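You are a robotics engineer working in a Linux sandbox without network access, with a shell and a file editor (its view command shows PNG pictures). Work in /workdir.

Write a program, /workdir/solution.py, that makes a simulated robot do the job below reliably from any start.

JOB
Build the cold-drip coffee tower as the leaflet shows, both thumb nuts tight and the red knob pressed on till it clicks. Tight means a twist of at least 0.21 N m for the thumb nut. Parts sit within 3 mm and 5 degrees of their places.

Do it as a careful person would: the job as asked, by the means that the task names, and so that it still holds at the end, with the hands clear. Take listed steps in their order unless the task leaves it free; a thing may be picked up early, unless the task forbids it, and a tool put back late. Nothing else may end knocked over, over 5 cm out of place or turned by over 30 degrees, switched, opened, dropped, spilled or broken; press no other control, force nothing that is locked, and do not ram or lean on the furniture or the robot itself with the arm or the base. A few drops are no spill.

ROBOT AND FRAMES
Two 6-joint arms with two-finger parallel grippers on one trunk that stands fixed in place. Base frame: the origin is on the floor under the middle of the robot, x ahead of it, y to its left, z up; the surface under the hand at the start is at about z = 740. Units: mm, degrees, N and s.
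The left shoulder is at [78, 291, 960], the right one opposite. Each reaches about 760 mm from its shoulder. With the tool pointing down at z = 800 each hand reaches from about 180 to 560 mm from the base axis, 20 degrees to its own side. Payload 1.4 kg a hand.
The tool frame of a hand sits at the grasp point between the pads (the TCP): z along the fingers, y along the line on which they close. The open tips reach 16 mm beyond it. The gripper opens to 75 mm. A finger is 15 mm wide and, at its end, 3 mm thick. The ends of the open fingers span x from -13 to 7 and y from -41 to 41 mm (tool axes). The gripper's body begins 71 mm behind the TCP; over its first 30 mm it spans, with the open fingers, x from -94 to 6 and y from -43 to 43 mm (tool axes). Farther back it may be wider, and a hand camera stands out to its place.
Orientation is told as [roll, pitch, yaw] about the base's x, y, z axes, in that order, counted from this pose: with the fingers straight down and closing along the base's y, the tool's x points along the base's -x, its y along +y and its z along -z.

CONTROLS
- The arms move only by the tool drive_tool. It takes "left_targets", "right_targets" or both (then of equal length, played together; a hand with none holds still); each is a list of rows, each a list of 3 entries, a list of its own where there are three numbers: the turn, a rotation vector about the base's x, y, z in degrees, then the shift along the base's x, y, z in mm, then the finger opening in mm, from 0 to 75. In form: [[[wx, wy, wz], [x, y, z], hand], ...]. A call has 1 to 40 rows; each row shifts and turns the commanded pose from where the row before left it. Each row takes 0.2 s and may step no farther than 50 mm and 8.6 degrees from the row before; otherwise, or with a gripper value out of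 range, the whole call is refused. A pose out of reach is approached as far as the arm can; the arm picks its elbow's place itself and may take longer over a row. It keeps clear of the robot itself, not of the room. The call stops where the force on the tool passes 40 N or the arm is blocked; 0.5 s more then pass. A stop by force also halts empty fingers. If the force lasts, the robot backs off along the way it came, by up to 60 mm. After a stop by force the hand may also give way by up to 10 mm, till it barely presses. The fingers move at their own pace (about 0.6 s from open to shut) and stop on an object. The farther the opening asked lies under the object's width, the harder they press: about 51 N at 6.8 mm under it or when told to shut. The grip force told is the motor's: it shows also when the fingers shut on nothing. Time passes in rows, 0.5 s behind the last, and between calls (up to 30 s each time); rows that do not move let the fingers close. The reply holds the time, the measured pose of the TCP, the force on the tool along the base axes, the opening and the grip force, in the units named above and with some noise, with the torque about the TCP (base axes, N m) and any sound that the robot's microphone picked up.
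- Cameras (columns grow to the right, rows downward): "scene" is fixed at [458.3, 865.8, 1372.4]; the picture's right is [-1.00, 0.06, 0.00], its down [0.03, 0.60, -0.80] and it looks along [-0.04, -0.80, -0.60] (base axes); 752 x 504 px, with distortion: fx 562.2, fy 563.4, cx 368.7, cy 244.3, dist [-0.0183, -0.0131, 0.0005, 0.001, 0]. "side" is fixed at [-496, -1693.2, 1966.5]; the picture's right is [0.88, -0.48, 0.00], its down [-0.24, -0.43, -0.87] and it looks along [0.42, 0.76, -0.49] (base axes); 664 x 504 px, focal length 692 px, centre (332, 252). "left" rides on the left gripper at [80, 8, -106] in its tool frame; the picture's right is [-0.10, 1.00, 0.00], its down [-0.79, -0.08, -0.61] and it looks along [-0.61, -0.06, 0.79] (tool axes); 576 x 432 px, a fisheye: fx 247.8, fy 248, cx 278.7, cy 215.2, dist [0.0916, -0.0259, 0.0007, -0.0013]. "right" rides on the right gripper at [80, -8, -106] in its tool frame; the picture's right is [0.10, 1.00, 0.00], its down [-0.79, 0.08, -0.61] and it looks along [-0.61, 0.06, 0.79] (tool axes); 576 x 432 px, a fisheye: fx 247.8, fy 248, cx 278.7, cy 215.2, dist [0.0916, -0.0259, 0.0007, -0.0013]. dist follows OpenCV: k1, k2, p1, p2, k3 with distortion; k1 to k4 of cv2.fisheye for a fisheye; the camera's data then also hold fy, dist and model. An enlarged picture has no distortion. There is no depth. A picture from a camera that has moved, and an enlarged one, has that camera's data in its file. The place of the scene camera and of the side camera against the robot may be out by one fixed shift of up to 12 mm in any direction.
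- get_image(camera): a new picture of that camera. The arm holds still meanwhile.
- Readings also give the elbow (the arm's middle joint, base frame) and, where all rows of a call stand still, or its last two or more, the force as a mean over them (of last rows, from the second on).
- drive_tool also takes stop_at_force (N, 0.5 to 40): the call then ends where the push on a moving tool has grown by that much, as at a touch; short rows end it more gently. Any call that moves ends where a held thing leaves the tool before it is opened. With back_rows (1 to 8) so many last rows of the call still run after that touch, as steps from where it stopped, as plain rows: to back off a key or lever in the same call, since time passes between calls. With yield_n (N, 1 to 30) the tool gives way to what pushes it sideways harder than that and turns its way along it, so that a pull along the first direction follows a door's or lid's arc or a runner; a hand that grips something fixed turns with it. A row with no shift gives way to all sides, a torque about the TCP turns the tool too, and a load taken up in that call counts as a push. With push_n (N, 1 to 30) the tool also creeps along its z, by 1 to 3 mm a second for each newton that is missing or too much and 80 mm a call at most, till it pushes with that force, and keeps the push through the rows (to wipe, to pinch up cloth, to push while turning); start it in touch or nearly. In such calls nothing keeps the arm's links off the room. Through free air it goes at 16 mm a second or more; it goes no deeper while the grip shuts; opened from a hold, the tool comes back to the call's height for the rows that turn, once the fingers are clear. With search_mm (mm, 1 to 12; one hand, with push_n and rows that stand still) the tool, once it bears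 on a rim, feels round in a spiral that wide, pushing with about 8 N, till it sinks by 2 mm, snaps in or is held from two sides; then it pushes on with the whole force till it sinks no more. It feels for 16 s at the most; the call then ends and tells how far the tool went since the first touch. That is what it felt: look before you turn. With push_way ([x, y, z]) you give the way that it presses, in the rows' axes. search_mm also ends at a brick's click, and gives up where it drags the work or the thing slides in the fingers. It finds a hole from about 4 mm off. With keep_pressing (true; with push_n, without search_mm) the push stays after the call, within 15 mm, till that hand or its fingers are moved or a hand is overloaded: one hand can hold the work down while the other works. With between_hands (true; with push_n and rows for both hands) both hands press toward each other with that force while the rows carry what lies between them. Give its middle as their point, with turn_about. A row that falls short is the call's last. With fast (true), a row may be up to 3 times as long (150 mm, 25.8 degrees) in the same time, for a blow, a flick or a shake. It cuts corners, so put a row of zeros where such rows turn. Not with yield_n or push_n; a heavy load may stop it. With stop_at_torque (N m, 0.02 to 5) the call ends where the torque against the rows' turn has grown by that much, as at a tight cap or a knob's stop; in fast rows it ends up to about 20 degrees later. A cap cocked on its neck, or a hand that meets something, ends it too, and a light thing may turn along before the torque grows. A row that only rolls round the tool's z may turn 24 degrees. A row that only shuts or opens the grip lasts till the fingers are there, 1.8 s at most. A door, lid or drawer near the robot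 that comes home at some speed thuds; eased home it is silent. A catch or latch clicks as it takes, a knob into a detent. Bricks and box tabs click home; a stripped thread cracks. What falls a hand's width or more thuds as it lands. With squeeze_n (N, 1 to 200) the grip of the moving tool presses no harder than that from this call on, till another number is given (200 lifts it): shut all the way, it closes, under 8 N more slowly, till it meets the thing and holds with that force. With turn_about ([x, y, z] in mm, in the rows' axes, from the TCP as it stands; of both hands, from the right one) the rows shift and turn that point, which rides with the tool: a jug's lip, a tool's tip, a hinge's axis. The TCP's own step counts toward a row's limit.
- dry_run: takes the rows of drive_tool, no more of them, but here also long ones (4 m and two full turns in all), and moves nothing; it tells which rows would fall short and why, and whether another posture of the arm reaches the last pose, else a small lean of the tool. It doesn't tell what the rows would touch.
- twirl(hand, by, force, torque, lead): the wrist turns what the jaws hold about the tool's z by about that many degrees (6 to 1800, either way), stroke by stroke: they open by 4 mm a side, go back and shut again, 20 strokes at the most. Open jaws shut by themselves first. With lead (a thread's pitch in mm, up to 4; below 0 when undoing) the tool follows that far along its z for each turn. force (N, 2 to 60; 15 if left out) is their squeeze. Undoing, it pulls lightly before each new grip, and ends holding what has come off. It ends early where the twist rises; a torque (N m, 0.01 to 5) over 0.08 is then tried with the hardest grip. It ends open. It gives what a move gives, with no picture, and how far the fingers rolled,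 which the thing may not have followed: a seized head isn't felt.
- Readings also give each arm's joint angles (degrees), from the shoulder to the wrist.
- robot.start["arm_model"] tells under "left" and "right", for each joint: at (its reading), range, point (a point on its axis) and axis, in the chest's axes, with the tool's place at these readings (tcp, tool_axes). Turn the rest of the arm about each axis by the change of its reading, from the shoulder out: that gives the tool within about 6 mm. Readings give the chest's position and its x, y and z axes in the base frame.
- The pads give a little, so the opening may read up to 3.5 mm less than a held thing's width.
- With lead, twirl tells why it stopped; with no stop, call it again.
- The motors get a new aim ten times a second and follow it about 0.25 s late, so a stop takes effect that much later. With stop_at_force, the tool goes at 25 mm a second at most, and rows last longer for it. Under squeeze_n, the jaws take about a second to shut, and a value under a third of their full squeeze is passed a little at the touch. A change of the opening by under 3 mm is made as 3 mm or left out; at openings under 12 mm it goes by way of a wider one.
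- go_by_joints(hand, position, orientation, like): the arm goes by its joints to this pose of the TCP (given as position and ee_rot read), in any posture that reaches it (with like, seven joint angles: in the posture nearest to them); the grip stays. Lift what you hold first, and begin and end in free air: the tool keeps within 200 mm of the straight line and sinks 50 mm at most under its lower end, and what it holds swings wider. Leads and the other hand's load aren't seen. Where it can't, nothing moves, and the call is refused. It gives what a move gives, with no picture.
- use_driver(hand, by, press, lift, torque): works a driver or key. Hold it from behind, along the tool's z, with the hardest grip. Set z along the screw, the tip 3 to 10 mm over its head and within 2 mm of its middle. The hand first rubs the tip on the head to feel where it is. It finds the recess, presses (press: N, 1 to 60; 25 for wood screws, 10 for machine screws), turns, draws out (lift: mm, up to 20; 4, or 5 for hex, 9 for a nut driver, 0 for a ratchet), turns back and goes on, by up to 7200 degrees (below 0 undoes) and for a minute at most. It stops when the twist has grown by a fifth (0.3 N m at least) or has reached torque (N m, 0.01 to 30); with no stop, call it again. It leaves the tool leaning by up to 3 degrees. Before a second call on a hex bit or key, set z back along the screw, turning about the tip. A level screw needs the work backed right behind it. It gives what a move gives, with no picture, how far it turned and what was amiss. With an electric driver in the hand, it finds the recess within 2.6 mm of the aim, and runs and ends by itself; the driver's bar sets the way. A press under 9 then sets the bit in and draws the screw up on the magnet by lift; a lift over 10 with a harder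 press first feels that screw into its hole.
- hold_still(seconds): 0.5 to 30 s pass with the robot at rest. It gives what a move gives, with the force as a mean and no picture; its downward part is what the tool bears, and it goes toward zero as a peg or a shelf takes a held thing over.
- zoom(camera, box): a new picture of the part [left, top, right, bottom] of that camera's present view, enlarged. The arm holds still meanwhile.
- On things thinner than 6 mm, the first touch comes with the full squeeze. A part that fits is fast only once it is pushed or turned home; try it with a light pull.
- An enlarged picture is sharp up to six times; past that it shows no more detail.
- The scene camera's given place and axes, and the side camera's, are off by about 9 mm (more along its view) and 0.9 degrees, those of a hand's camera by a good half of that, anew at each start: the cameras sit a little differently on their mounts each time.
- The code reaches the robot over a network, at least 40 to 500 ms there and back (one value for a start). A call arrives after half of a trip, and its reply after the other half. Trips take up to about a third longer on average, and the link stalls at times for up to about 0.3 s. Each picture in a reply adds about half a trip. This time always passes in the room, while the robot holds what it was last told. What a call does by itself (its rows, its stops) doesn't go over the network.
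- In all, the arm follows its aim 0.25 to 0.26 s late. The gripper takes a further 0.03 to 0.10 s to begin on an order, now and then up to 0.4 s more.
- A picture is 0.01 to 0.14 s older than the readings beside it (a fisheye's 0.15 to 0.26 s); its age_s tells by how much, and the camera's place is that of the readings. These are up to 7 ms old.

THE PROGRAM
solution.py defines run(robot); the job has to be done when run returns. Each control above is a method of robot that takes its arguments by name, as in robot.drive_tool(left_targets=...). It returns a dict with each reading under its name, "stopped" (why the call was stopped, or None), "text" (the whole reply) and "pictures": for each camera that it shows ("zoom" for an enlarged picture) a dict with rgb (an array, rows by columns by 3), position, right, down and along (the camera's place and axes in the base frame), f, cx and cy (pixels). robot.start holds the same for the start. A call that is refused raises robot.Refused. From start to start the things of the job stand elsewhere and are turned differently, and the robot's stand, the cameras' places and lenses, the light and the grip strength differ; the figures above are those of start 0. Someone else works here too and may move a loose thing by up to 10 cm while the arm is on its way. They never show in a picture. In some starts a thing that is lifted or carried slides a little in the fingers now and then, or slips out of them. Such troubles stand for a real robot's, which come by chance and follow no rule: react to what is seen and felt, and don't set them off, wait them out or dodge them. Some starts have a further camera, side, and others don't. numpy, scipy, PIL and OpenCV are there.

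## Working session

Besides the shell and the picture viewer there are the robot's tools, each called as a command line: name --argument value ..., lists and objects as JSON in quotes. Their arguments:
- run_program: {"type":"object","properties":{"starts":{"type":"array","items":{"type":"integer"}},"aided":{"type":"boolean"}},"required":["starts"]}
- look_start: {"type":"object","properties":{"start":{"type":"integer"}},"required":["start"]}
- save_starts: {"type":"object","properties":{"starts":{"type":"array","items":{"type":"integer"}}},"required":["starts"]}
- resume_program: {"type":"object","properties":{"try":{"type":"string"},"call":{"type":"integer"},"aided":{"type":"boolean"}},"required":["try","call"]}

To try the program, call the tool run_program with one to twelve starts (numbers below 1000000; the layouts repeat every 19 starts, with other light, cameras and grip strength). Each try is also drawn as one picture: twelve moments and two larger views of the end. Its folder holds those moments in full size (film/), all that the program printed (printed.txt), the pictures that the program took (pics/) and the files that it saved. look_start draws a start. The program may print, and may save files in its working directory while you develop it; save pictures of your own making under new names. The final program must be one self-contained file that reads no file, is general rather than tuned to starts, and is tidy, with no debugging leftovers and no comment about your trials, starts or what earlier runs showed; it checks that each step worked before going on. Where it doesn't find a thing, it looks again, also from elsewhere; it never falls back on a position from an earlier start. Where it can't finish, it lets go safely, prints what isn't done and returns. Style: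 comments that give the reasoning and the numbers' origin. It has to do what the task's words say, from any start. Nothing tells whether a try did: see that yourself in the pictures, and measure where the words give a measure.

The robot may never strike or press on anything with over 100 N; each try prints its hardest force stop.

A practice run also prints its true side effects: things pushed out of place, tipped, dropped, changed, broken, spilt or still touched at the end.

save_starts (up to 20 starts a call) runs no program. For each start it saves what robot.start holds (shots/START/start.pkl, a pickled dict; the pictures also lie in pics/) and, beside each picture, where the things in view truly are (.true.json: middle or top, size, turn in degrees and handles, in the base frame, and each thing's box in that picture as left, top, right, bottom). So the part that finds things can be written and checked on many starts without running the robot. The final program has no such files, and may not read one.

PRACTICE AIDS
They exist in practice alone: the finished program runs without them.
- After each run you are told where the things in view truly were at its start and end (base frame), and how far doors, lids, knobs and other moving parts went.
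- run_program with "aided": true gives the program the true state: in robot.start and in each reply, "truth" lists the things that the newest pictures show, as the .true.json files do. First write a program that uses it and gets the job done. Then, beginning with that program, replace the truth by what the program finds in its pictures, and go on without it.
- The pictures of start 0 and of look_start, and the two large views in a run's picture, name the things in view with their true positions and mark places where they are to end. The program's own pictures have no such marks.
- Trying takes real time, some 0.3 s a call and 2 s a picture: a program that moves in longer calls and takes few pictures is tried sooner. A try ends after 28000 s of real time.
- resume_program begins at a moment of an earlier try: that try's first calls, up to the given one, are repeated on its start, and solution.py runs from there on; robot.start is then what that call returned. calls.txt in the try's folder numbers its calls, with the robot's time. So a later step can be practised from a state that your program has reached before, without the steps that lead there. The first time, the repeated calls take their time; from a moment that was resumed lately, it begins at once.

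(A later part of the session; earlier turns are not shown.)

```bash
cd /workdir; cat dev/src/60_room.py dev/src/72_looking.py
```

```text
# ---------------------------------------------------------------------------
# Keeping clear. The controller guards only the robot itself, so every move is
# checked against the things on the table.
# ---------------------------------------------------------------------------

class Room:
    """What one arm has to keep clear of, as things stand now."""

    def __init__(self, arm, ignore=(), alone=False):
        self.arm, cell = arm, arm.cell
        self.hulls = cell.fixtures
        things = [body for body in cell.things() if body not in ignore and body.parent is not arm]
        balls = [body.balls() for body in things] + [np.array([(0, 0, 0, 0)])]
        if not alone:
            balls.append(cell.other(arm).balls())
        self.balls = np.vstack(balls)

    def clearance(self, T, opening=None, load=None):
        """The least gap between the arm at T and anything else; load gives balls in tool axes."""
        opening = self.arm.opening if opening is None else opening
        links = self.arm.chain.balls(self.arm.chain.angles(T)[0])
        near = carry_balls(inverse(T), np.vstack([self.balls, links[:4]]))
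        near = near[np.linalg.norm(near[:, :3] - (0, 0, -50), axis=1) < 220 + near[:, 3]]
        gaps = [hand_gap(opening, near), ball_gap(links[2:], self.balls)]
        own = hand_balls(opening)
        if load is not None:
            gaps.append(ball_gap(load, near))
            own = np.vstack([own, load])
        own = np.vstack([carry_balls(T, own), links[5:]])
        gaps += [(hull.distance(own[:, :3]) - own[:, 3]).min() for hull in self.hulls]
        return min(*gaps, (own[:, 2] - own[:, 3]).min() - TABLE)

    def rate(self, poses, opening=None, load=None):
        """The least clearance over these poses, or minus infinity if the arm cannot reach one."""
        if any(self.arm.leeway(self.arm.solve(T)) < 4 for T in poses):
            return -np.inf
        return min(self.clearance(T, opening, load) for T in poses)

    def route(self, goal, margin):
        """Joint angles from here to the goal's, found on a road map that is checked only where used."""
        arm = self.arm
        load = arm.held.balls(arm.held.relative()) if arm.held else None
        ends = np.array([arm.angles, goal])
        weight = np.array([6, 5, 5, 4, 3, 2])       # about the mm that a degree of each joint moves the hand

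        def spare(angles):
            """Clearance beyond what is asked, which is less than the margin only near a tight end."""
            away = np.maximum(np.linalg.norm((ends - angles) * weight, axis=1) - 100, 0)
            asked = np.min(tight + 0.2 * away, initial=margin)
            return self.clearance(arm.tool(angles), load=load) - asked

        def free(a, b):
            count = int(np.linalg.norm((b - a) * weight) / (0.8 * margin)) + 2
            return all(spare(angles) > 0 for angles in chance.permutation(np.linspace(a, b, count)))

        tight = np.array([self.clearance(arm.tool(angles), load=load) - 1.5 for angles in ends])
        chance = arm.cell.chance
        nodes, checked = list(ends), {}
        lifts = [arm.solve(shifted(T, way * length)) for T in map(arm.tool, ends)
                 for way in (np.array([0, 0, 1]), -T[:3, 2]) for length in (40, 90, 160, 230)]
        for count in (0, 0, 60, 200):
            guesses = [ends[0] + chance.random() * (ends[1] - ends[0]) + chance.normal((0, -12, 0, 0, 0, 0), 20)
                       for _ in range(count)] or lifts * bool(checked)
            nodes += [angles for angles in guesses if arm.leeway(angles) > 4 and spare(angles) > 0]
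            cost = cdist(np.array(nodes) * weight, np.array(nodes) * weight) + 40
            for _ in range(80):
                for (i, j), passable in checked.items():
                    cost[i, j] = cost[j, i] = cost[i, j] if passable else np.inf
                length, before = dijkstra(cost, indices=1, return_predecessors=True)
                if np.isinf(length[0]):
                    break
                way = [0]
                while way[-1] != 1:
                    way.append(before[way[-1]])
                for i, j in itertools.pairwise(way):
                    if (i, j) not in checked:
                        checked[i, j] = free(nodes[i], nodes[j])
                    if not checked[i, j]:
                        break
                else:
                    return [nodes[i] for i in way]
        return None


def ball_gap(these, those):
    return (cdist(these[:, :3], those[:, :3]) - these[:, 3:] - those[:, 3]).min(initial=60)


# ---------------------------------------------------------------------------
# The robot as a whole
# ---------------------------------------------------------------------------

class Cell:
    """The robot with its cameras, and what is known of the things round it."""

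    def __init__(self, robot):
        self.robot, self.belief = robot, Belief()
        self.arms = [Arm(self, "left"), Arm(self, "right")]
        self.bounds = self.site = None
        self.sounds, self.chance = [], np.random.default_rng(0)
        self.bodies = {name: Body(self.belief, name) for name in ("leaflet", "rack", "base", *STEPS)}
        # The robot's platform, mast and arm columns, with the 20 mm that its controller keeps from them.
        self.fixtures = [Hull(rectangle(-120, 180, -450, 450, 700, 870)), Hull(rectangle(-100, 0, -50, 50, 850, 1600))]
        self.fixtures += [Hull(np.vstack([ring(65, z) for z in (850, 1020)]) + (60, y, 0)) for y in (-300, 300)]

    def other(self, arm):
        return self.arms[arm is self.arms[0]]

    def things(self):
        """The bodies whose place is known."""
        return [body for body in self.bodies.values() if not body.lost]

    def rename(self, body, name):
        """Swap the names of two equal parts."""
        twin = self.bodies[name]
        twin.name, body.name = body.name, name
        self.bodies.update({twin.name: twin, name: body})

    def tower(self):
        """The base and the parts that are on it."""
        return [body for body in self.things() if body.root() is self.bodies["base"]]

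    def on_top(self, points, margin=0):
        """Which points (x, y) lie on this job's part of the work top, by a margin."""
        near, foot, right, left = self.bounds
        x, y = points[..., 0], points[..., 1]
        far = np.where(y > left - 520 + margin, foot + 195, foot)
        return np.min([x - near, far - x, y - right, left - y], axis=0) > margin

    def call(self, control, **arguments):
        try:
            reply = getattr(self.robot, control)(**arguments)
        except self.robot.Refused as refusal:
            raise Trouble(f"{control} was refused: {refusal}") from refusal
        self.sounds.append(str(reply.get("heard", "")))
        return reply

    def drive(self, paths, rest=2, **options):
        """Take arms along lists of read poses. The wrist needs two still rows to come to rest."""
        count = max(map(len, paths.values())) + rest
        for first in range(0, count, 40):
            steps = range(first, min(first + 40, count))
            targets = {arm.side + "_targets": arm.rows([path[min(i, len(path) - 1)] for i in steps])
                       for arm, path in paths.items()}
            reply = self.call("drive_tool", **targets, **options)
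            for arm in self.arms:
                arm.note(reply)
            if reply["stopped"]:
                for arm in paths:
                    arm.trust()
                break
        for arm in self.arms:
            if arm.held and not arm.holds():
                body, arm.held = arm.held, None
                log('SLIP', body.name, body.pose()[:3, 3], arm.width)
                body.lose()
                raise Trouble(f"the {body.kind} slipped out of the fingers")
        return reply

    def travel(self, arm, T, margin=18):
        """Take the arm to T round everything in the way. Returns False if there is no such way.

        The tool trails its aim and cuts corners by about a third of a row, so rows are twice the margin.
        """
        route = Room(arm).route(arm.solve(T), margin)
        if route is None:
            return False
        arm.trust()
        path, last = [arm.aim], arm.chain.tool(route[-1])
        for a, b in itertools.pairwise(route):
            fine = [arm.chain.tool(angles) for angles in np.linspace(a, b, int(np.abs(b - a).max()) + 2)]
            for here, following in itertools.pairwise(fine):
                # Rows are short near both ends, where things are close and the tool must not swing out.
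                pace = np.clip(min(gap(end, following)[0] for end in (path[0], last)) / 100, 0.35, 1)
                if (np.array(gap(path[-1], following)) > (min(36 * pace, 2 * margin), min(7.5, margin / 2))).any():
                    path.append(here)
            path.append(fine[-1])
        reply = self.drive({arm: path[1:]}, rest=3)
        if reply["stopped"]:
            raise Trouble(f"the {arm.side} arm was stopped on its way: {reply['stopped']}")
        return True

    def picture(self, arm, box=None):
        """A new view by the arm's camera: its whole picture, or a part of it enlarged."""
        if box is None:
            picture = self.call("get_image", camera=arm.side)["pictures"][arm.side]
        else:
            picture = self.call("zoom", camera=arm.side, box=box)["pictures"]["zoom"]
        arm.note_pose(camera_pose(picture) @ inverse(arm.camera.rest))
        return View(arm.camera, picture, {each: each.read for each in self.arms})

    def closeup(self, arm, points):
        box = arm.camera.box(points)
        return self.picture(arm, box) if box else None

    def recall(self, reads):
        """Think of the arms as standing where they did for an earlier view."""
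        for arm, read in reads.items():
            arm.note_pose(read)

    def hidden(self, points, eye, owner, but=None, fingers=True):
        """Which points something hides from the owner's camera. Solids are swollen, as their places are unsure."""
        solids = [(body.shape, body.pose(), 0.8) for body in self.things() if body is not but
                  and balls_hide(np.r_[body.middle(), body.shape.extent][None], points, eye).any()]
        solids.append((self.fixtures[0], np.eye(4), -10))
        hidden = np.zeros(len(points), bool)
        for arm in self.arms:
            T, foreign = arm.pose(), arm is not owner
            if (foreign or fingers) and balls_hide(np.r_[carry(T, (-20, 0, -80)), 150][None], points, eye).any():
                solids += [(hull, T @ pose((0, y, 0)), 1 + 2 * foreign) for hull, y in hand_solids(arm.width, foreign)]
            if foreign:
                hidden |= balls_hide(arm.chain.balls(arm.chain.angles(T)[0]), points, eye)
        for solid, T, swell in solids:
            back = inverse(T)
            hidden |= solid.hides(carry(back, points), carry(back, eye), swell)
        return hidden

    def compare(self, view, body, riders=()):
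        """Fit the body in the view, as one piece with its riders. Returns None if too little can show there."""
        def seen(mean):
            return inverse(view.camera.pose(mean)) @ body.pose(mean)

        T, owner, eye = seen(self.belief.mean), view.camera.parent, view.camera.pose()[:3, 3]
        step = np.clip(5 * np.linalg.norm(T[:3, 3]) / view.lens.focal[0], 1, 4)     # points about 5 pixels apart
        edges = []
        for part in (body, *riders):
            points, ways = part.shape.edges(carry(inverse(part.pose()), eye), step)
            rest = inverse(body.pose()) @ part.pose()
            keep = view.lens.shows(carry(T @ rest, points))
            if keep.any() and part is not owner.fingers:
                keep[keep] = ~self.hidden(carry(part.pose(), points[keep]), eye, owner, part)
            edges.append((carry(rest, points), ways @ rest[:3, :3].T, keep))
        points, ways, keep = map(np.concatenate, zip(*edges))
        if keep.sum() < 15:
            return None
        slopes = self.belief.slopes(seen, np.union1d(view.camera.slots(), body.slots()))
        return Fit(*view.fit(T, slopes @ self.belief.cov @ slopes.T, points[keep], ways[keep]), slopes, keep.mean(), keep.sum())

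    def measure(self, view, body, least=0.6, most=5.0, riders=()):
        """Let the belief take the body's fit in the view, if that is good and credible."""
        fit = self.compare(view, body, riders) if view else None
        if fit is None or fit.quality < least or fit.surprise > most:
            return False
        self.belief.update(fit.slopes, fit.information, fit.pull)
        return True


def balls_hide(balls, points, eye):
    way = eye - points
    toward = balls[:, None, :3] - points
    share = np.clip((toward * way).sum(axis=2) / (way * way).sum(axis=1), 0, 1)
    return (np.linalg.norm(toward - share[..., None] * way, axis=2) < balls[:, 3:]).any(axis=0)


# ---------------------------------------------------------------------------
# Getting about, and looking
# ---------------------------------------------------------------------------

def park(arm):
    """Take the arm high up on its own side."""
    for margin in (18, 8):
        for x, y, z in ((290, 400, 1040), (260, 450, 1050), (380, 420, 1060), (300, 300, 1100)):
            place = np.array([x, arm.sign * y, z])
            T = pose(place, attitude(arm.bearing(place), 30))
            if gap(arm.pose(), T)[0] < 30 or (Room(arm).rate([T]) > 15 and arm.cell.travel(arm, T, margin)):
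                return


def bring(arm, T, *later):
    """Take the arm to T, slowly if the way is narrow. The other arm makes way for that, and for the later poses."""
    other = arm.cell.other(arm)
    if min(ball_gap(arm.balls(each), other.balls()) for each in (T, *later)) < 15:
        park(other)
    if not arm.cell.travel(arm, T):
        park(other)
        if not any(arm.cell.travel(arm, T, margin) for margin in (18, 10, 5)):
            raise Trouble(f"the {arm.side} arm finds no way")


def watch(arm, points, busy=(), distances=(210, 280, 360), dips=(12, 28, 45)):
    """Take the arm to where its camera has a clear view of the points. Returns whether it got there.

    The other hand will pass through the busy poses. Its own camera tells little along its line
    of sight, so this one should look across that line.
    """
    cell, target = arm.cell, points.mean(axis=0)
    worker, room = cell.other(arm), Room(arm)
    room.balls = np.vstack([room.balls] + [worker.balls(T) for T in busy])
    sight = unit((target - worker.camera.pose()[:3, 3])[:2])
    poses = [arm.vantage(target, arm.bearing(target) + turn, dip, distance)
             for turn in range(-60, 61, 15) for dip in dips for distance in distances]
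    here, options = arm.pose(), []
    for T in [here] * bool(busy) + poses:
        camera = T @ arm.camera.relative()
        eye, angles = camera[:3, 3], arm.solve(T)
        # The fingers fill the view from 30 degrees off the tool's z on.
        local = (target - eye) @ T[:3, :3]
        if arm.leeway(angles) > 6 and -0.5 < local[0] / local[2] < 0.1 and abs(local[1]) < 0.4 * local[2]:
            across = np.sqrt(1 - (sight @ unit((target - eye)[:2])) ** 2) if busy else 0
            score = 5 * across - np.linalg.norm(target - eye) / 70 - abs(angles[4]) / 60 + 0.7 * (T is here)
            options.append((score + 10 * (1 - cell.hidden(points, eye, arm, fingers=False).mean()), T))
    options = (T for _, T in sorted(options, key=lambda option: -option[0]) if room.clearance(T) > 14)
    options = list(itertools.islice(options, 4))
    return any(T is here or cell.travel(arm, T, margin) for margin in (18, 9) for T in options)


def look(cell, points, **ranges):
    """An enlarged view of the points by the nearer hand, or else by the other; None if neither gets one."""
    for arm in sorted(cell.arms, key=lambda arm: -arm.sign * points[:, 1].mean()):
        park(cell.other(arm))
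        if watch(arm, points, **ranges):
            return cell.closeup(arm, points)
    return None


def confirm(arm, body, doubt=3):
    """Measure afresh a thing that the hand is close to. Returns False if it is not about there."""
    cell = arm.cell
    view = cell.closeup(arm, body.bounds(15))
    for shift in (doubt, 10):
        body.root().doubt(shift, shift / 2)
        if cell.measure(view, body, least=0.6):
            return True
    return False


def measure_held(view, body, doubt):
    """Measure a held part. Carrying lets it slide in the fingers by some millimetres and degrees at times."""
    for shift in (doubt, 5, 10):
        body.doubt_grip(shift, 1.5 * shift)
        if body.parent.cell.measure(view, body, least=0.5):
            return True
    return False


def grounds(cell, body, view, centre, reach, pitch):
    """A grid of the points round the centre on which the body could rest in sight: on the top, or on a slab."""
    line = np.arange(-reach, reach + 1, pitch)
    grid = centre[:2] + np.stack(np.meshgrid(line, line), axis=-1).reshape(-1, 2)
    others = [other for other in cell.things() if other is not body and other.kind != "leaflet"]
    free = np.all([cell.on_top(grid, -5)] + [other.distance(grid) > 0 for other in others if not other.shape.slab], axis=0)
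    layers = [(free, TABLE)] + [(free & (other.distance(grid) == 0), other.pose()[2, 3] + other.shape.slab[2])
                                for other in others if other.shape.slab]
    points = np.vstack([np.pad(grid[mask], ((0, 0), (0, 1)), constant_values=z) for mask, z in layers])
    camera, tops = view.camera.pose(), points + (0, 0, min(body.shape.height, 2 * body.shape.radius) - 1)
    shown = view.lens.shows(carry(inverse(camera), points), 12)
    return points[shown & ~cell.hidden(tops, camera[:3, 3], view.camera.parent, body)]


def sightings(cell, body, view, centre, reach, pitch):
    """For each way in which the body can rest, its likeliest pose near the centre: as score and pose, best first.

    The score is the agreement of its edges with the picture's, times the likeness of its colour.
    """
    shape, (_, rings, colour, spread) = body.shape, SIGNS[body.kind]
    back, wood, places = inverse(view.camera.pose()), wood_tint(view), grounds(cell, body, view, centre, reach, pitch)
    if wood is None or len(places) == 0:
        return []
    origins, tints = carry(back, places).astype(np.float32)[:, None], tint(view.image) - wood
    blur = 0.7 * pitch * view.lens.focal[0] / np.linalg.norm(carry(back, centre))
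    marks = np.vstack([ring(*each, count=8) for each in rings])

    def drawn(T, points):
        return view.lens.pixels(origins + (carry(T, points) @ back[:3, :3].T).astype(np.float32))

    def rate(T):
        seen = back @ shifted(T, (*centre[:2], TABLE))
        points, ways = shape.edges(inverse(seen)[:3, 3], 3 + shape.extent / 10)
        scores = np.maximum(view.agreement(drawn(T, points), view.draw(seen, points, ways)[1], blur), 0).mean(axis=1)
        # Light falls differently on a fallen part, so its colour may stray farther than the signs allow.
        scores *= likeness(sample(tints, drawn(T, marks)).mean(axis=1), colour, 1.5 * np.array(spread))
        if body.kind == "valve":        # only its black tip tells which way round it lies
            foot, top = sample(tints, drawn(T, [(0, 0, 6), (0, 0, 92)]))[..., 0].T
            scores *= 1 + np.clip(top - foot, -0.3, 0.3)
        return scores.max(), shifted(T, places[scores.argmax()])

    found = []
    for lean in shape.leans:
        span = 180 if shape.slab or body.kind in ("long", "short") else 360
        yaws = np.arange(0, span, min(100 * pitch / shape.extent, 15)) if lean % 180 or shape.slab else (0,)
        found.append(max((rate(upright(0, 0, yaw, 0) @ shape.resting(lean)) for yaw in yaws), key=lambda each: each[0]))
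    return sorted(found, key=lambda each: -each[0])


def suppose(body, T, shift):
    """Put the body at a sighting. One that has fallen may lie against something."""
    body.put(None, T, np.zeros(6))
    body.doubt(shift, shift, *((1, 2) if body.fallen() else (0.3, 0.3)))


def examine(cell, body, T):
    """Look at a sighting from close by and from the side, where a part's head and foot look most unlike."""
    suppose(body, T, 3)
    view, rated = look(cell, body.bounds(25), distances=(200, 260, 330), dips=(25, 40)), []
    checkpoint(cell, 'examine', (body, view))  # dev
    for score, T in sightings(cell, body, view, body.middle(), 24, 1.5) if view else ():
        suppose(body, T, 2)
        fit = cell.compare(view, body)
        log('examine', body.name, T[:3, 3], round(lean_of(T)), round(score, 2), fit and (round(fit.quality, 2), fit.count))
        if fit and score > 0.15:
            # Of two poses that both fit, the one that explains more edges is the true one.
            rated.append((fit.count * (fit.quality - 0.55), T))
    if rated:
        suppose(body, max(rated, key=lambda each: each[0])[1], 2)
        if cell.measure(view, body, least=0.65):
            return True
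    body.lose()
    return False


def seek(cell, body):
    """Look for a lost thing round its last known place, from two sides, and then all over the top."""
    last, tried = body.pose()[:2, 3], []
    spots = [np.array([x, y]) for x in (290, 480, 650) for y in (-490, -300, -100, 100, 300, 490)]
    spots = sorted((spot for spot in spots if cell.on_top(spot, -90)), key=lambda spot: np.linalg.norm(spot - last))
    for count, spot in enumerate([last, last, *spots]):
        centre = np.r_[spot, TABLE + body.shape.height / 2]
        view = look(cell, ring(140, 0) + centre, distances=(330, 400), dips=(45, 55) if count % 2 else (60, 70))
        checkpoint(cell, 'seek', (body, view, centre))  # dev
        for score, T in sightings(cell, body, view, centre, 130, 3) if view else ():
            log('sighting', body.name, T[:3, 3], round(lean_of(T)), round(score, 2))
            middle = carry(T, (0, 0, body.shape.height / 2))
            if score > 0.15 and all(np.linalg.norm(middle - place) > 20 for place in tried):
                tried.append(middle)
                if examine(cell, body, T):
                    log('found', body.name, body.middle(), round(lean_of(body.pose())))
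                    return
    raise Trouble(f"the {body.kind} is not to be found")
```

```bash
cd /workdir; cat dev/src/70_plan.py
```

```text
# ---------------------------------------------------------------------------
# Choosing arm and grip
# ---------------------------------------------------------------------------

class Grip(collections.namedtuple("Grip", "tilt tip pad width offset turn", defaults=((0, 0), None))):
    """A way to hold a standing part between level jaws.

    The fingertips are tip mm over its foot and the pad point (tool axes) is on its axis, or
    offset from it along and across the heading. A turn ties the heading to the part's own.
    """

    def tool(self, part, heading):
        R = attitude(heading, self.tilt)
        place = part[:3, 3] + rot((0, 0, heading)) @ (*self.offset, 0) - R @ self.pad
        place[2] = part[2, 3] + self.tip - min(R[2] @ (6, 0, 16), R[2] @ (-5, 0, 16))
        return pose(place, R)

    def headings(self, part):
        if self.turn is None:
            return np.arange(-135, 136, 15)
        return wrapped(yaw_of(part) + self.turn + np.array([0, 180]))


def grips(tilts, *rest):
    return [Grip(tilt, *rest) for tilt in tilts]


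# Grips in order of preference. Tilting the hand lengthens its reach, and the camera under it sets
# the limit. A long spacer needs 65 degrees for the hand to pass beside the rod; at 25 the hand just
# fits between the rods over a shelf; a nut is turned about the upright hand's axis.
TIPS, PADS = (1.5, 0, 12), (-3, 0, 3)       # pad points for flat parts and for tall ones
GRIPS = {
    "long": grips((68, 74), 73, PADS, 18),
    "short": grips((45, 35, 55, 25, 68), 45, PADS, 18),
    "carafe": grips((25, 15), 60, PADS, 56),
    "cup": grips((45, 55, 35), 44, PADS, 56),
    "reservoir": grips((45, 55, 35, 25), 52, PADS, 56),
    "mesh": grips((24, 32), 19, TIPS, 13),
    "disc": grips((35, 42), 8.5, TIPS, 56),
    "collar": grips((30, 40, 15), 8.5, TIPS, 56),
    "lid": grips((32, 42), 8.5, TIPS, 56),
    "valve": grips((45, 55, 35), 77, (-1, 0, 7), 8),
    "knob": grips((25, 35, 42), 3, TIPS, 24),
    "nut": grips((0,), 4.5, (0, 0, 12), 28),
    "shelf": grips((25,), 2.5, TIPS, 56, (0, 0), 0),
}
# Further grips that only serve to bring a part within reach: flat ones for far parts, and ones that
# lean back for parts close to the robot. A shelf can also be held between its middle hole and one end.
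ANY_TILT = (20, 5, 42, 48, -10, -22)
FETCH = {
    "long": grips((50, 35, 20), 73, PADS, 18),
    "carafe": grips((40, 55, 65, 0, -15), 55, PADS, 56),
    "cup": grips((20, 5, 65, -15), 44, PADS, 56),
    "reservoir": grips((10, 65, -15), 52, PADS, 56),
    "mesh": grips((45, 10, 55, -10, -22), 19, TIPS, 13),
    "disc": grips(ANY_TILT, 8.5, TIPS, 56),
    "collar": grips(ANY_TILT, 8.5, TIPS, 56),
    "lid": grips(ANY_TILT, 8.5, TIPS, 56),
    "knob": grips(ANY_TILT, 3, TIPS, 24),
    "nut": grips(ANY_TILT, 4.5, TIPS, 28),
    "shelf": grips(ANY_TILT, 2.5, TIPS, 56, (0, 0), 0) + grips((42,), 2.5, TIPS, 56, (-40, 0), 0)
    + [Grip(tilt, 2.5, TIPS, 61, (0, side * 49.85), 90) for tilt in ANY_TILT for side in (1, -1)],
}


def usual_grips(body):
    return GRIPS[body.kind] + FETCH.get(body.kind, [])


def fallen_grips(body):
    """Grips across the waist of a part that lies or stands on its head, with the fingertips 7 mm past its middle."""
    waist, lean = body.shape.waist, lean_of(body.pose())
    middle = carry(body.shape.resting(lean), (0, 0, waist.middle))[2]
    return grips((*ANY_TILT, 32), max(middle - 7, 1), TIPS, 2 * waist.radius, (0, 0), None if lean > 160 else 0)


Plan = collections.namedtuple("Plan", "score arm grip take give")       # take and give are headings
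STANDOFF = 65       # mm along its fingers from which one hand closes in on the other


def gaping(grip):
    """The opening with which to come down over a part: 9 mm a side, where the gripper has as much."""
    return min(OPEN, grip.width + 18)


def stance(room, grip, part, rise, opening):
    """The best heading from which to hold a part at this pose and on its way up by rise, with its score.

    Gaps count up to 14 mm. The lowest pose is rated 4 mm up, as the fingertips are meant to come that
    close to what the part stands on. Postures near a joint's limit or with a bent wrist count less.
    """
    arm, options = room.arm, []
    heights = np.linspace(4, rise, int(rise / 35) + 2)
    for heading in grip.headings(part):
        poses = [raised(grip.tool(part, heading), height) for height in heights]
        angles = np.array([arm.solve(T) for T in (poses[0], poses[-1])])
        leeway = min(map(arm.leeway, angles))
        if leeway > 2:
            ease = -30 / leeway - np.abs(angles[:, 4]).max() / 25 - np.abs(angles[:, 5]).max() / 90
            options.append((ease, heading, poses))
    best = (-np.inf, None)
    for ease, heading, poses in sorted(options, key=lambda option: -option[0]):
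        if ease + 14 < best[0]:
            break
        gaps = []
        for T in poses:
            gaps.append(min(room.clearance(T, opening), 14))
            if gaps[-1] < 0.5:
                break
        else:
            best = max(best, (ease + (np.mean(gaps) + min(gaps)) / 2, heading))
    return best


def lift_of(body, grip):
    """How far over its grip the hand waits, and lifts the part: the fingertips clear its top by 25 mm."""
    return max(body.shape.height - grip.tip, 10) + 25


class Planner:
    """Rates the ways to take one part from pose to pose, with the other arm thought out of the way."""

    def __init__(self, cell, body):
        self.cell, self.body, self.known = cell, body, {}
        self.rooms = [Room(arm, [body], alone=True) for arm in cell.arms]

    def stance(self, room, grip, part, rise):
        key = (room.arm.side, grip, part.tobytes(), rise)
            opening = grip.width + 6 if rise else gaping(grip)
            self.known[key] = stance(room, grip, part, rise or lift_of(self.body, grip), opening)

    def best(self, start, goal, rise=None):
        """The best plan, or None. A rise is given for a place on the tower, and limits the grips."""
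        plans, choice = [], GRIPS[self.body.kind] if rise else usual_grips(self.body)
        for room, (rank, grip) in itertools.product(self.rooms, enumerate(choice)):
            taking, take = self.stance(room, grip, start, None)
            if take is not None:
                giving, give = self.stance(room, grip, goal, rise)
                if give is not None:
                    crossing = max(0, -room.arm.sign * start[1, 3], -room.arm.sign * goal[1, 3]) / 100
                    plans.append(Plan(taking + giving - 0.3 * rank - crossing, room.arm, grip, take, give))
        return max(plans, key=lambda plan: plan.score, default=None)


def second_holds(grip, in_hand, body):
    """How the other hand can take a part that is held so: as score, grip and its tool pose in the part's axes."""
    holds, own = [], hand_balls(grip.width, 6)
    for (rank, other), spin in itertools.product(enumerate(usual_grips(body)), range(0, 360, 15)):
        hold = other.tool(np.eye(4), spin)
        T, gaps = in_hand @ hold, [8]
        # The other hand comes in open, and this one leaves open, each along its own fingers.
        for coming, leaving in ((0, 0), (12, 0), (30, 0), (0, 1), (0, 12), (0, 30)):
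            between_hands = inverse(T @ pose((0, 0, -coming))) @ pose((0, 0, -leaving))
            balls = carry_balls(between_hands, hand_balls(grip.width + 8, 6) if leaving else own)
            gaps.append(hand_gap(other.width if leaving else gaping(other), balls))
            if gaps[-1] < 2:
                break
        else:
            holds.append((min(gaps) - 0.2 * rank, other, hold))
    return sorted(holds, key=lambda each: -each[0])[:25]


def meeting(giver):
    """A low place over free ground for both hands to meet: the giver's tool pose, the taker's grip and its hold."""
    cell, body, taker = giver.cell, giver.held, giver.cell.other(giver)
    holds, options = second_holds(giver.grip, body.relative(), body), []
    for _ in range(500):
        x, y, z, heading, tilt, roll = cell.chance.uniform((380, -150, 850, -110, 10, -110), (540, 150, 1020, 0, 110, 110))
        T = pose((x, y, z), attitude(giver.sign * heading, tilt) @ rot((0, 0, roll)))
        leeway = giver.leeway(giver.solve(T))
        if leeway > 10 and tower_gap(cell.site, T[:2, 3]) > 40:
            for score, grip, hold in holds:
                least = min(leeway, taker.leeway(taker.chain.angles(T @ body.relative() @ hold)[0]))
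                if least > 12:
                    options.append((score - 60 / least - z / 60, T, grip, hold))
    for _, T, grip, hold in sorted(options, key=lambda option: -option[0])[:300]:
        taking = T @ body.relative() @ hold
        rooms = [Room(arm, [body], alone=True) for arm in (giver, taker)]
        rooms[0].balls = np.vstack([rooms[0].balls, taker.chain.balls(taker.chain.angles(taking)[0])])
        if all(room.rate([at, at @ pose((0, 0, -STANDOFF))]) > 15 for room, at in zip(rooms, (T, taking))):
            return T, grip, hold
    raise Trouble(f"the hands find no way to pass the {body.kind}")


def tower_gap(site, points):
    """How far points of the table lie outside the ground that the tower and the low hands round it need."""
    return slab_distance((190, 150), site, points + (20, 0))


def free_spots(cell, body, near, avoid):
    """Poses on the top with room for the body and the fingers round it, roomy ones by the point near first.

    None is on the tower's ground, or within 20 mm of the base at a pose in avoid.
    """
    grid = np.stack(np.meshgrid(np.arange(240, 581, 20.0), np.arange(-460, 461, 20.0)), axis=-1).reshape(-1, 2)
    others = [other for other in cell.things() if other is not body and other.parent is None and other.kind != "leaflet"]
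    spots = []
    for yaw in (90, 60, 120, 30, 150, 0) if body.shape.slab else (0,):
        points = grid[:, None] + carry(upright(0, 0, yaw), body.shape.balls[:, :3])[:, :2]
        room = np.min([other.distance(points).min(axis=1) for other in others], axis=0)
        free = (room > 14) & (tower_gap(cell.site, points) > 10).all(axis=1) & cell.on_top(points, 20).all(axis=1)
        for T in avoid:
            free &= (slab_distance(SHAPES["base"].slab, T, points) > 20).all(axis=1)
        cost = np.linalg.norm((grid - near) / (1, 1.5), axis=1) - 3 * np.minimum(room, 45)
        spots += [(cost[i], upright(*grid[i], yaw)) for i in np.flatnonzero(free)]
    return [T for _, T in sorted(spots, key=lambda spot: spot[0])]


def fetch_plan(planner, avoid, finish):
    """A plan and a goal to bring the body to a free spot; finish, if given, has to find a plan from there."""
    start, rated = planner.body.pose(), []
    near = (420, 0 if finish else np.clip(start[1, 3], -200, 200))
    for order, goal in enumerate(free_spots(planner.cell, planner.body, near, avoid)[:300]):
        onward = finish(goal) if finish else Plan(0, *[None] * 4)
        plan = onward and planner.best(start, goal)
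        if plan:
            rated.append((plan.score + onward.score - 0.1 * order, plan, goal))
            if len(rated) == 8:
                break
    return max(rated, key=lambda each: each[0], default=(0, None, None))[1:]


def base_way(cell):
    """Poses that take the base to its site, turning it early or late so as to meet the fewest parts.

    Returns them, and the parts that have to give way first.
    """
    start, options = cell.bodies["base"].pose(), []
    turn = wrapped(yaw_of(cell.site) - yaw_of(start), 180)
    share = np.linspace(0, 1, int(max(gap(start, cell.site)[0] / 8, abs(turn) / 3)) + 2)
    for first, last in ((0, 1), (0.4, 1), (0, 0.6), (0.8, 1)):
        way = [upright(*(start + s * (cell.site - start))[:2, 3],
                       yaw_of(start) + turn * np.clip((s - first) / (last - first), 0, 1)) for s in share]
        cost, parts = 0, []
        for body in cell.things():
            if body.parent is None and body.kind != "base":
                points = carry(body.pose(), np.linspace((0, -210, 0), (0, 210, 0)) if body.kind == "leaflet"
                               else body.shape.balls[:, :3])[:, :2]
                gaps = [slab_distance(SHAPES["base"].slab, T, points).min() for T in way]
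                shortfall = min(14, gaps[0] - 1) - min(gaps)
                if body.kind in ("leaflet", "rack"):
                    cost += max(shortfall, 0)
                elif shortfall > 0 or tower_gap(cell.site, points).min() <= 0:
                    cost, parts = cost + 1, parts + [body]
        options.append((cost, way, parts))
    return min(options, key=lambda option: option[0])[1:]


def rod_holds(cell, way):
    """Per arm, the tool poses that hold one of the base's rods all along its way, or None.

    The base is too heavy for one hand and would swivel in it. The rods are held above its centre
    of gravity, and they turn between the pads, so each hand may keep to its own best heading.
    """
    base, options = cell.bodies["base"], []
    checks = [*range(0, len(way) - 1, 4), len(way) - 1]
    for arm in cell.arms:
        x = ROD * arm.sign * np.sign(way[-1][1, 0])
        rods, room = [T @ pose((x, 0, 0)) for T in way], Room(arm, [base], alone=True)
        others, rated = room.balls, []
        for tilt, first, last in itertools.product((60, 45, 75), (0, -25, 25), (0, -20, 20)):
            poses = [Grip(tilt, 180, PADS, 8).tool(rod, arm.bearing(rod[:3, 3]) + bend)
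                     for rod, bend in zip(rods, np.linspace(first, last, len(rods)))]
            gaps = [25]
            for i in checks:
                balls = base.balls(way[i])
                room.balls = np.vstack([others, balls[np.abs(base.shape.balls[:, 0] - x) > 1]])
                gaps.append(room.rate([poses[i]], 30))
                if gaps[-1] < 5:
                    break
            else:
                rated.append((min(gaps) - (abs(first) + abs(last) + abs(tilt - 60)) / 10, poses))
        options.append(sorted(rated, key=lambda each: -each[0]))
    left, right = cell.arms
    for (_, lefts), (_, rights) in sorted(itertools.product(*options), key=lambda pair: -pair[0][0] - pair[1][0]):
        if all(ball_gap(left.balls(lefts[i], 30), right.balls(rights[i], 30)) > 5 for i in checks):
            return {left: lefts, right: rights}
    return None
```

```bash
cd /workdir; cat dev/src/75_hands.py
```

```text
# ---------------------------------------------------------------------------
# Taking and setting down
# ---------------------------------------------------------------------------

SQUEEZE = 40    # N; ample for parts of 100 g at most
HARDEST = 200   # lifts the limit on the squeeze
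GUARD = 14      # N; a careful move ends at this push, which is just over the joints' friction


def grasp(arm, body, grip, hold, way):
    """Close in on a part and grip it. hold is the tool's pose in the part's axes, and way leads there from the hand."""
    def off(distance):
        return shifted(body.pose() @ hold, -distance * unit(way))

    def give_up(reason):
        arm.jaws(gaping(grip))
        arm.trust()
        arm.go(start)
        if not isinstance(body.parent, Arm):
            body.lose()
        raise Trouble(reason)

    start, planned = arm.pose(), body.pose()
    arm.jaws(gaping(grip))
    if not confirm(arm, body):
        give_up(f"the {body.kind} is not where it was")
    if gap(planned, body.pose())[0] > 20:
        raise Trouble(f"the {body.kind} has been moved")
    arm.settle(off(np.linalg.norm(way)), within=3)
    arm.trust()
    if arm.go(off(8), stop_at_force=GUARD)["stopped"] or not confirm(arm, body, 1):
        give_up(f"the fingers did not get round the {body.kind}")
    arm.settle(off(8))
    for _ in range(3):
        miss = off(0)[:3, 3] - arm.pose()[:3, 3]
        log('take miss', miss)
        if np.linalg.norm(miss) < 1.2:
            break
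        arm.nudge(miss)
    slip = twist_between(arm.pose(), off(0))
    arm.grip = grip
    arm.jaws(0, squeeze_n=SQUEEZE)
    log('closed', arm.width, slip)
    if not arm.holds():
        give_up(f"the fingers did not close well on the {body.kind}")
    # The jaws centre the part and square it, so only the error in the plane of the pads remains.
    arm.held = body
    body.put(arm, nudged(np.eye(4), slip * (1, 0, 1, 0, 1, 0)) @ inverse(hold), [0.25, 0.25, 0.25, 0.4, 0.4, 0.4])
    body.doubt_grip(1, 1.5)


def take(arm, body, grip, heading):
    """Grip a part from above and lift it clear."""
    T, lift = grip.tool(body.footing(), heading), lift_of(body, grip)
    hold = inverse(body.pose()) @ T
    bring(arm, raised(T, lift), T)
    grasp(arm, body, grip, hold, (0, 0, -lift))
    arm.trust()
    arm.go(raised(arm.pose(), lift), step=10)


def check_grip(arm):
    """Measure how the carried part now lies in the fingers."""
    if not measure_held(arm.cell.closeup(arm, arm.held.bounds(15)), arm.held, 3):
        raise Trouble(f"the {arm.held.kind} is not as it should be in the fingers")


def release(arm, parent, rest, sigma, rise):
    """Open by a little, leave the part at this rest, and lift the hand off the way it came down."""
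    body, arm.held = arm.held, None
    arm.jaws(min(OPEN, arm.grip.width + (4 if body.kind == "carafe" else 7)))      # the rods leave little room
    body.put(parent, rest, sigma)
    arm.trust()
    arm.go(raised(arm.pose(), rise), step=10, rest=0)


def set_down(arm, goal, heading):
    """Stand the held part on the table."""
    body, lift = arm.held, lift_of(arm.held, arm.grip)

    def over(height):
        return arm.placing(raised(goal, height), heading)

    bring(arm, over(lift), over(0))
    measure_held(arm.cell.closeup(arm, body.bounds(15)), body, 3)
    arm.settle(over(lift), within=3)
    arm.trust()
    if not arm.go(over(8), step=12, stop_at_force=GUARD)["stopped"]:
        arm.settle(over(8))
        arm.nudge((0, 0, -11), stop_at_force=6)
    log('set down at', body.pose()[:3, 3], lean_of(body.pose()))
    T = body.pose()
    release(arm, None, upright(*T[:2, 3], yaw_of(T)), ON_TABLE * 2, lift)
    if not confirm(arm, body):
        body.lose()
        raise Trouble(f"the {body.kind} does not stand where it was put")


def put_aside(arm):
    """Stand the held part on a free spot, where it can be gripped afresh."""
    body, grip = arm.held, arm.grip
    room = Room(arm, [body], alone=True)
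    for goal in free_spots(arm.cell, body, (420, arm.sign * 120), ()):
        heading = stance(room, grip, goal, lift_of(body, grip), gaping(grip))[1]
        if heading is not None:
            return set_down(arm, goal, heading)
    raise Trouble(f"there is no room to put the {body.kind} down")


def hand_over(giver):
    """Pass the held part to the other hand, which takes it by a usual grip."""
    cell, body, taker = giver.cell, giver.held, giver.cell.other(giver)
    T, grip, hold = meeting(giver)
    log('meeting', T[:3, 3], giver.solve(T), grip, taker.solve(T @ body.relative() @ hold))
    bring(giver, T)
    check_grip(giver)
    taker.jaws(gaping(grip))
    taking = body.pose() @ hold
    if not any(cell.travel(taker, taking @ pose((0, 0, -STANDOFF)), margin) for margin in (18, 8)):
        raise Trouble(f"the {taker.side} arm finds no way")
    grasp(taker, body, grip, hold, STANDOFF * taking[:3, 2])
    giver.held = None
    giver.jaws(min(OPEN, giver.grip.width + 8))
    giver.trust()
    giver.go(giver.pose() @ pose((0, 0, -STANDOFF)), step=8)
    check_grip(taker)


def pick_up(cell, body):
    """Take a fallen part as it lies, so that the other hand can then take it the right way up."""
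    options = []
    for arm, grip in itertools.product(cell.arms, fallen_grips(body)):
        score, heading = stance(Room(arm, [body], alone=True), grip, body.footing(), lift_of(body, grip), gaping(grip))
        if heading is not None:
            options.append((score, arm, grip, heading))
    for _, arm, grip, heading in sorted(options, key=lambda option: -option[0]):
        if second_holds(grip, inverse(grip.tool(body.footing(), heading)) @ body.pose(), body):
            log('pick up', body.name, arm.side, grip, heading)
            return take(arm, body, grip, heading)
    raise Trouble(f"the fallen {body.kind} is out of reach")


def relocate(cell, body, avoid=(), finish=None):
    """Move a part to a free spot."""
    plan, goal = fetch_plan(Planner(cell, body), avoid, finish)
    if plan is None:
        raise Trouble(f"the {body.kind} cannot be moved from where it is")
    log('relocate', body.name, body.pose()[:2, 3], goal[:2, 3], yaw_of(goal), plan.score, plan.arm.side, plan[2:])
    take(plan.arm, body, plan.grip, plan.take)
    set_down(plan.arm, goal, plan.give)


# ---------------------------------------------------------------------------
# Bringing the base to its site
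# ---------------------------------------------------------------------------

def at_site(cell):
    T = cell.bodies["base"].pose()
    return (np.abs(T[:2, 3] - cell.site[:2, 3]) < 12).all() and abs(wrapped(yaw_of(T) - yaw_of(cell.site), 180)) < 6


def move_base(cell):
    """Clear the base's way, take it by both rods and skim it over the top, so that it cannot fall."""
    base = cell.bodies["base"]
    while (found := base_way(cell))[1]:
        way, parts = found
        relocate(cell, max(parts, key=lambda body: body.shape.height), way)
    holds = rod_holds(cell, found[0])
    if holds is None:
        raise Trouble("the base is out of reach")

    def both(poses, **options):
        for arm in cell.arms:
            arm.trust()
        return cell.drive({arm: [arm.chain.tool(arm.solve(T)) for T in poses(arm)] for arm in cell.arms}, **options)

    def behind(T):
        """30 mm back from the rod, level."""
        return shifted(T, -30 * unit(T[:3, 2] * (1, 1, 0)))

    def confirm_base(doubt):
        if not any([confirm(arm, base, doubt) for arm in cell.arms]):
            base.lose()
            raise Trouble("the base is not where it was")

    planned = base.pose()
    for arm in cell.arms:
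        arm.opening = 34
        bring(arm, behind(holds[arm][0]))
    confirm_base(3)
    if gap(planned, base.pose())[0] > 15:
        raise Trouble("the base has been moved")
    change = base.pose() @ inverse(planned)
    for _ in range(2):
        both(lambda arm: between(arm.pose(), change @ holds[arm][0], 10, 6))
    for arm in cell.arms:
        cell.measure(cell.closeup(arm, carry(arm.pose(), ring(40, 0))), base)
    change = base.pose() @ inverse(planned)
    for arm in cell.arms:
        arm.settle(change @ holds[arm][0])
        arm.opening = 0
    cell.drive({arm: [arm.aim] for arm in cell.arms}, rest=6, squeeze_n=20)
    log('rods', [arm.width for arm in cell.arms])
    if all(3 < arm.width < 11 for arm in cell.arms):
        # The load pulls each hand down by 4 mm, so 8 mm up just takes the weight off the top.
        count = len(found[0])
        paths = {arm: [shifted(T, (change @ poses[0] - poses[0])[:3, 3] * (1 - i / (count - 1)))
                       for i, T in enumerate(poses)] for arm, poses in holds.items()}
        both(lambda arm: [raised(T, 8) for T in paths[arm][:1] + paths[arm]] + [raised(paths[arm][-1], z)
                                                                                 for z in (8, 5, 2, 0)])
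        rods = [carry(arm.pose(), PADS)[:2] for arm in cell.arms]
        x, y = rods[0] - rods[1]
        log('moved', rods, [arm.width for arm in cell.arms])
        base.put(None, upright(*np.mean(rods, axis=0), np.degrees(np.arctan2(y, x))), ON_TABLE * (4, 4, 1, 1, 1, 3))
    for arm in cell.arms:
        arm.opening = 34
    cell.drive({arm: [arm.aim] for arm in cell.arms})
    both(lambda arm: between(arm.pose(), behind(arm.pose()), 10, 6))
    confirm_base(1)
    if not at_site(cell):
        raise Trouble("the base is not at its site")
```

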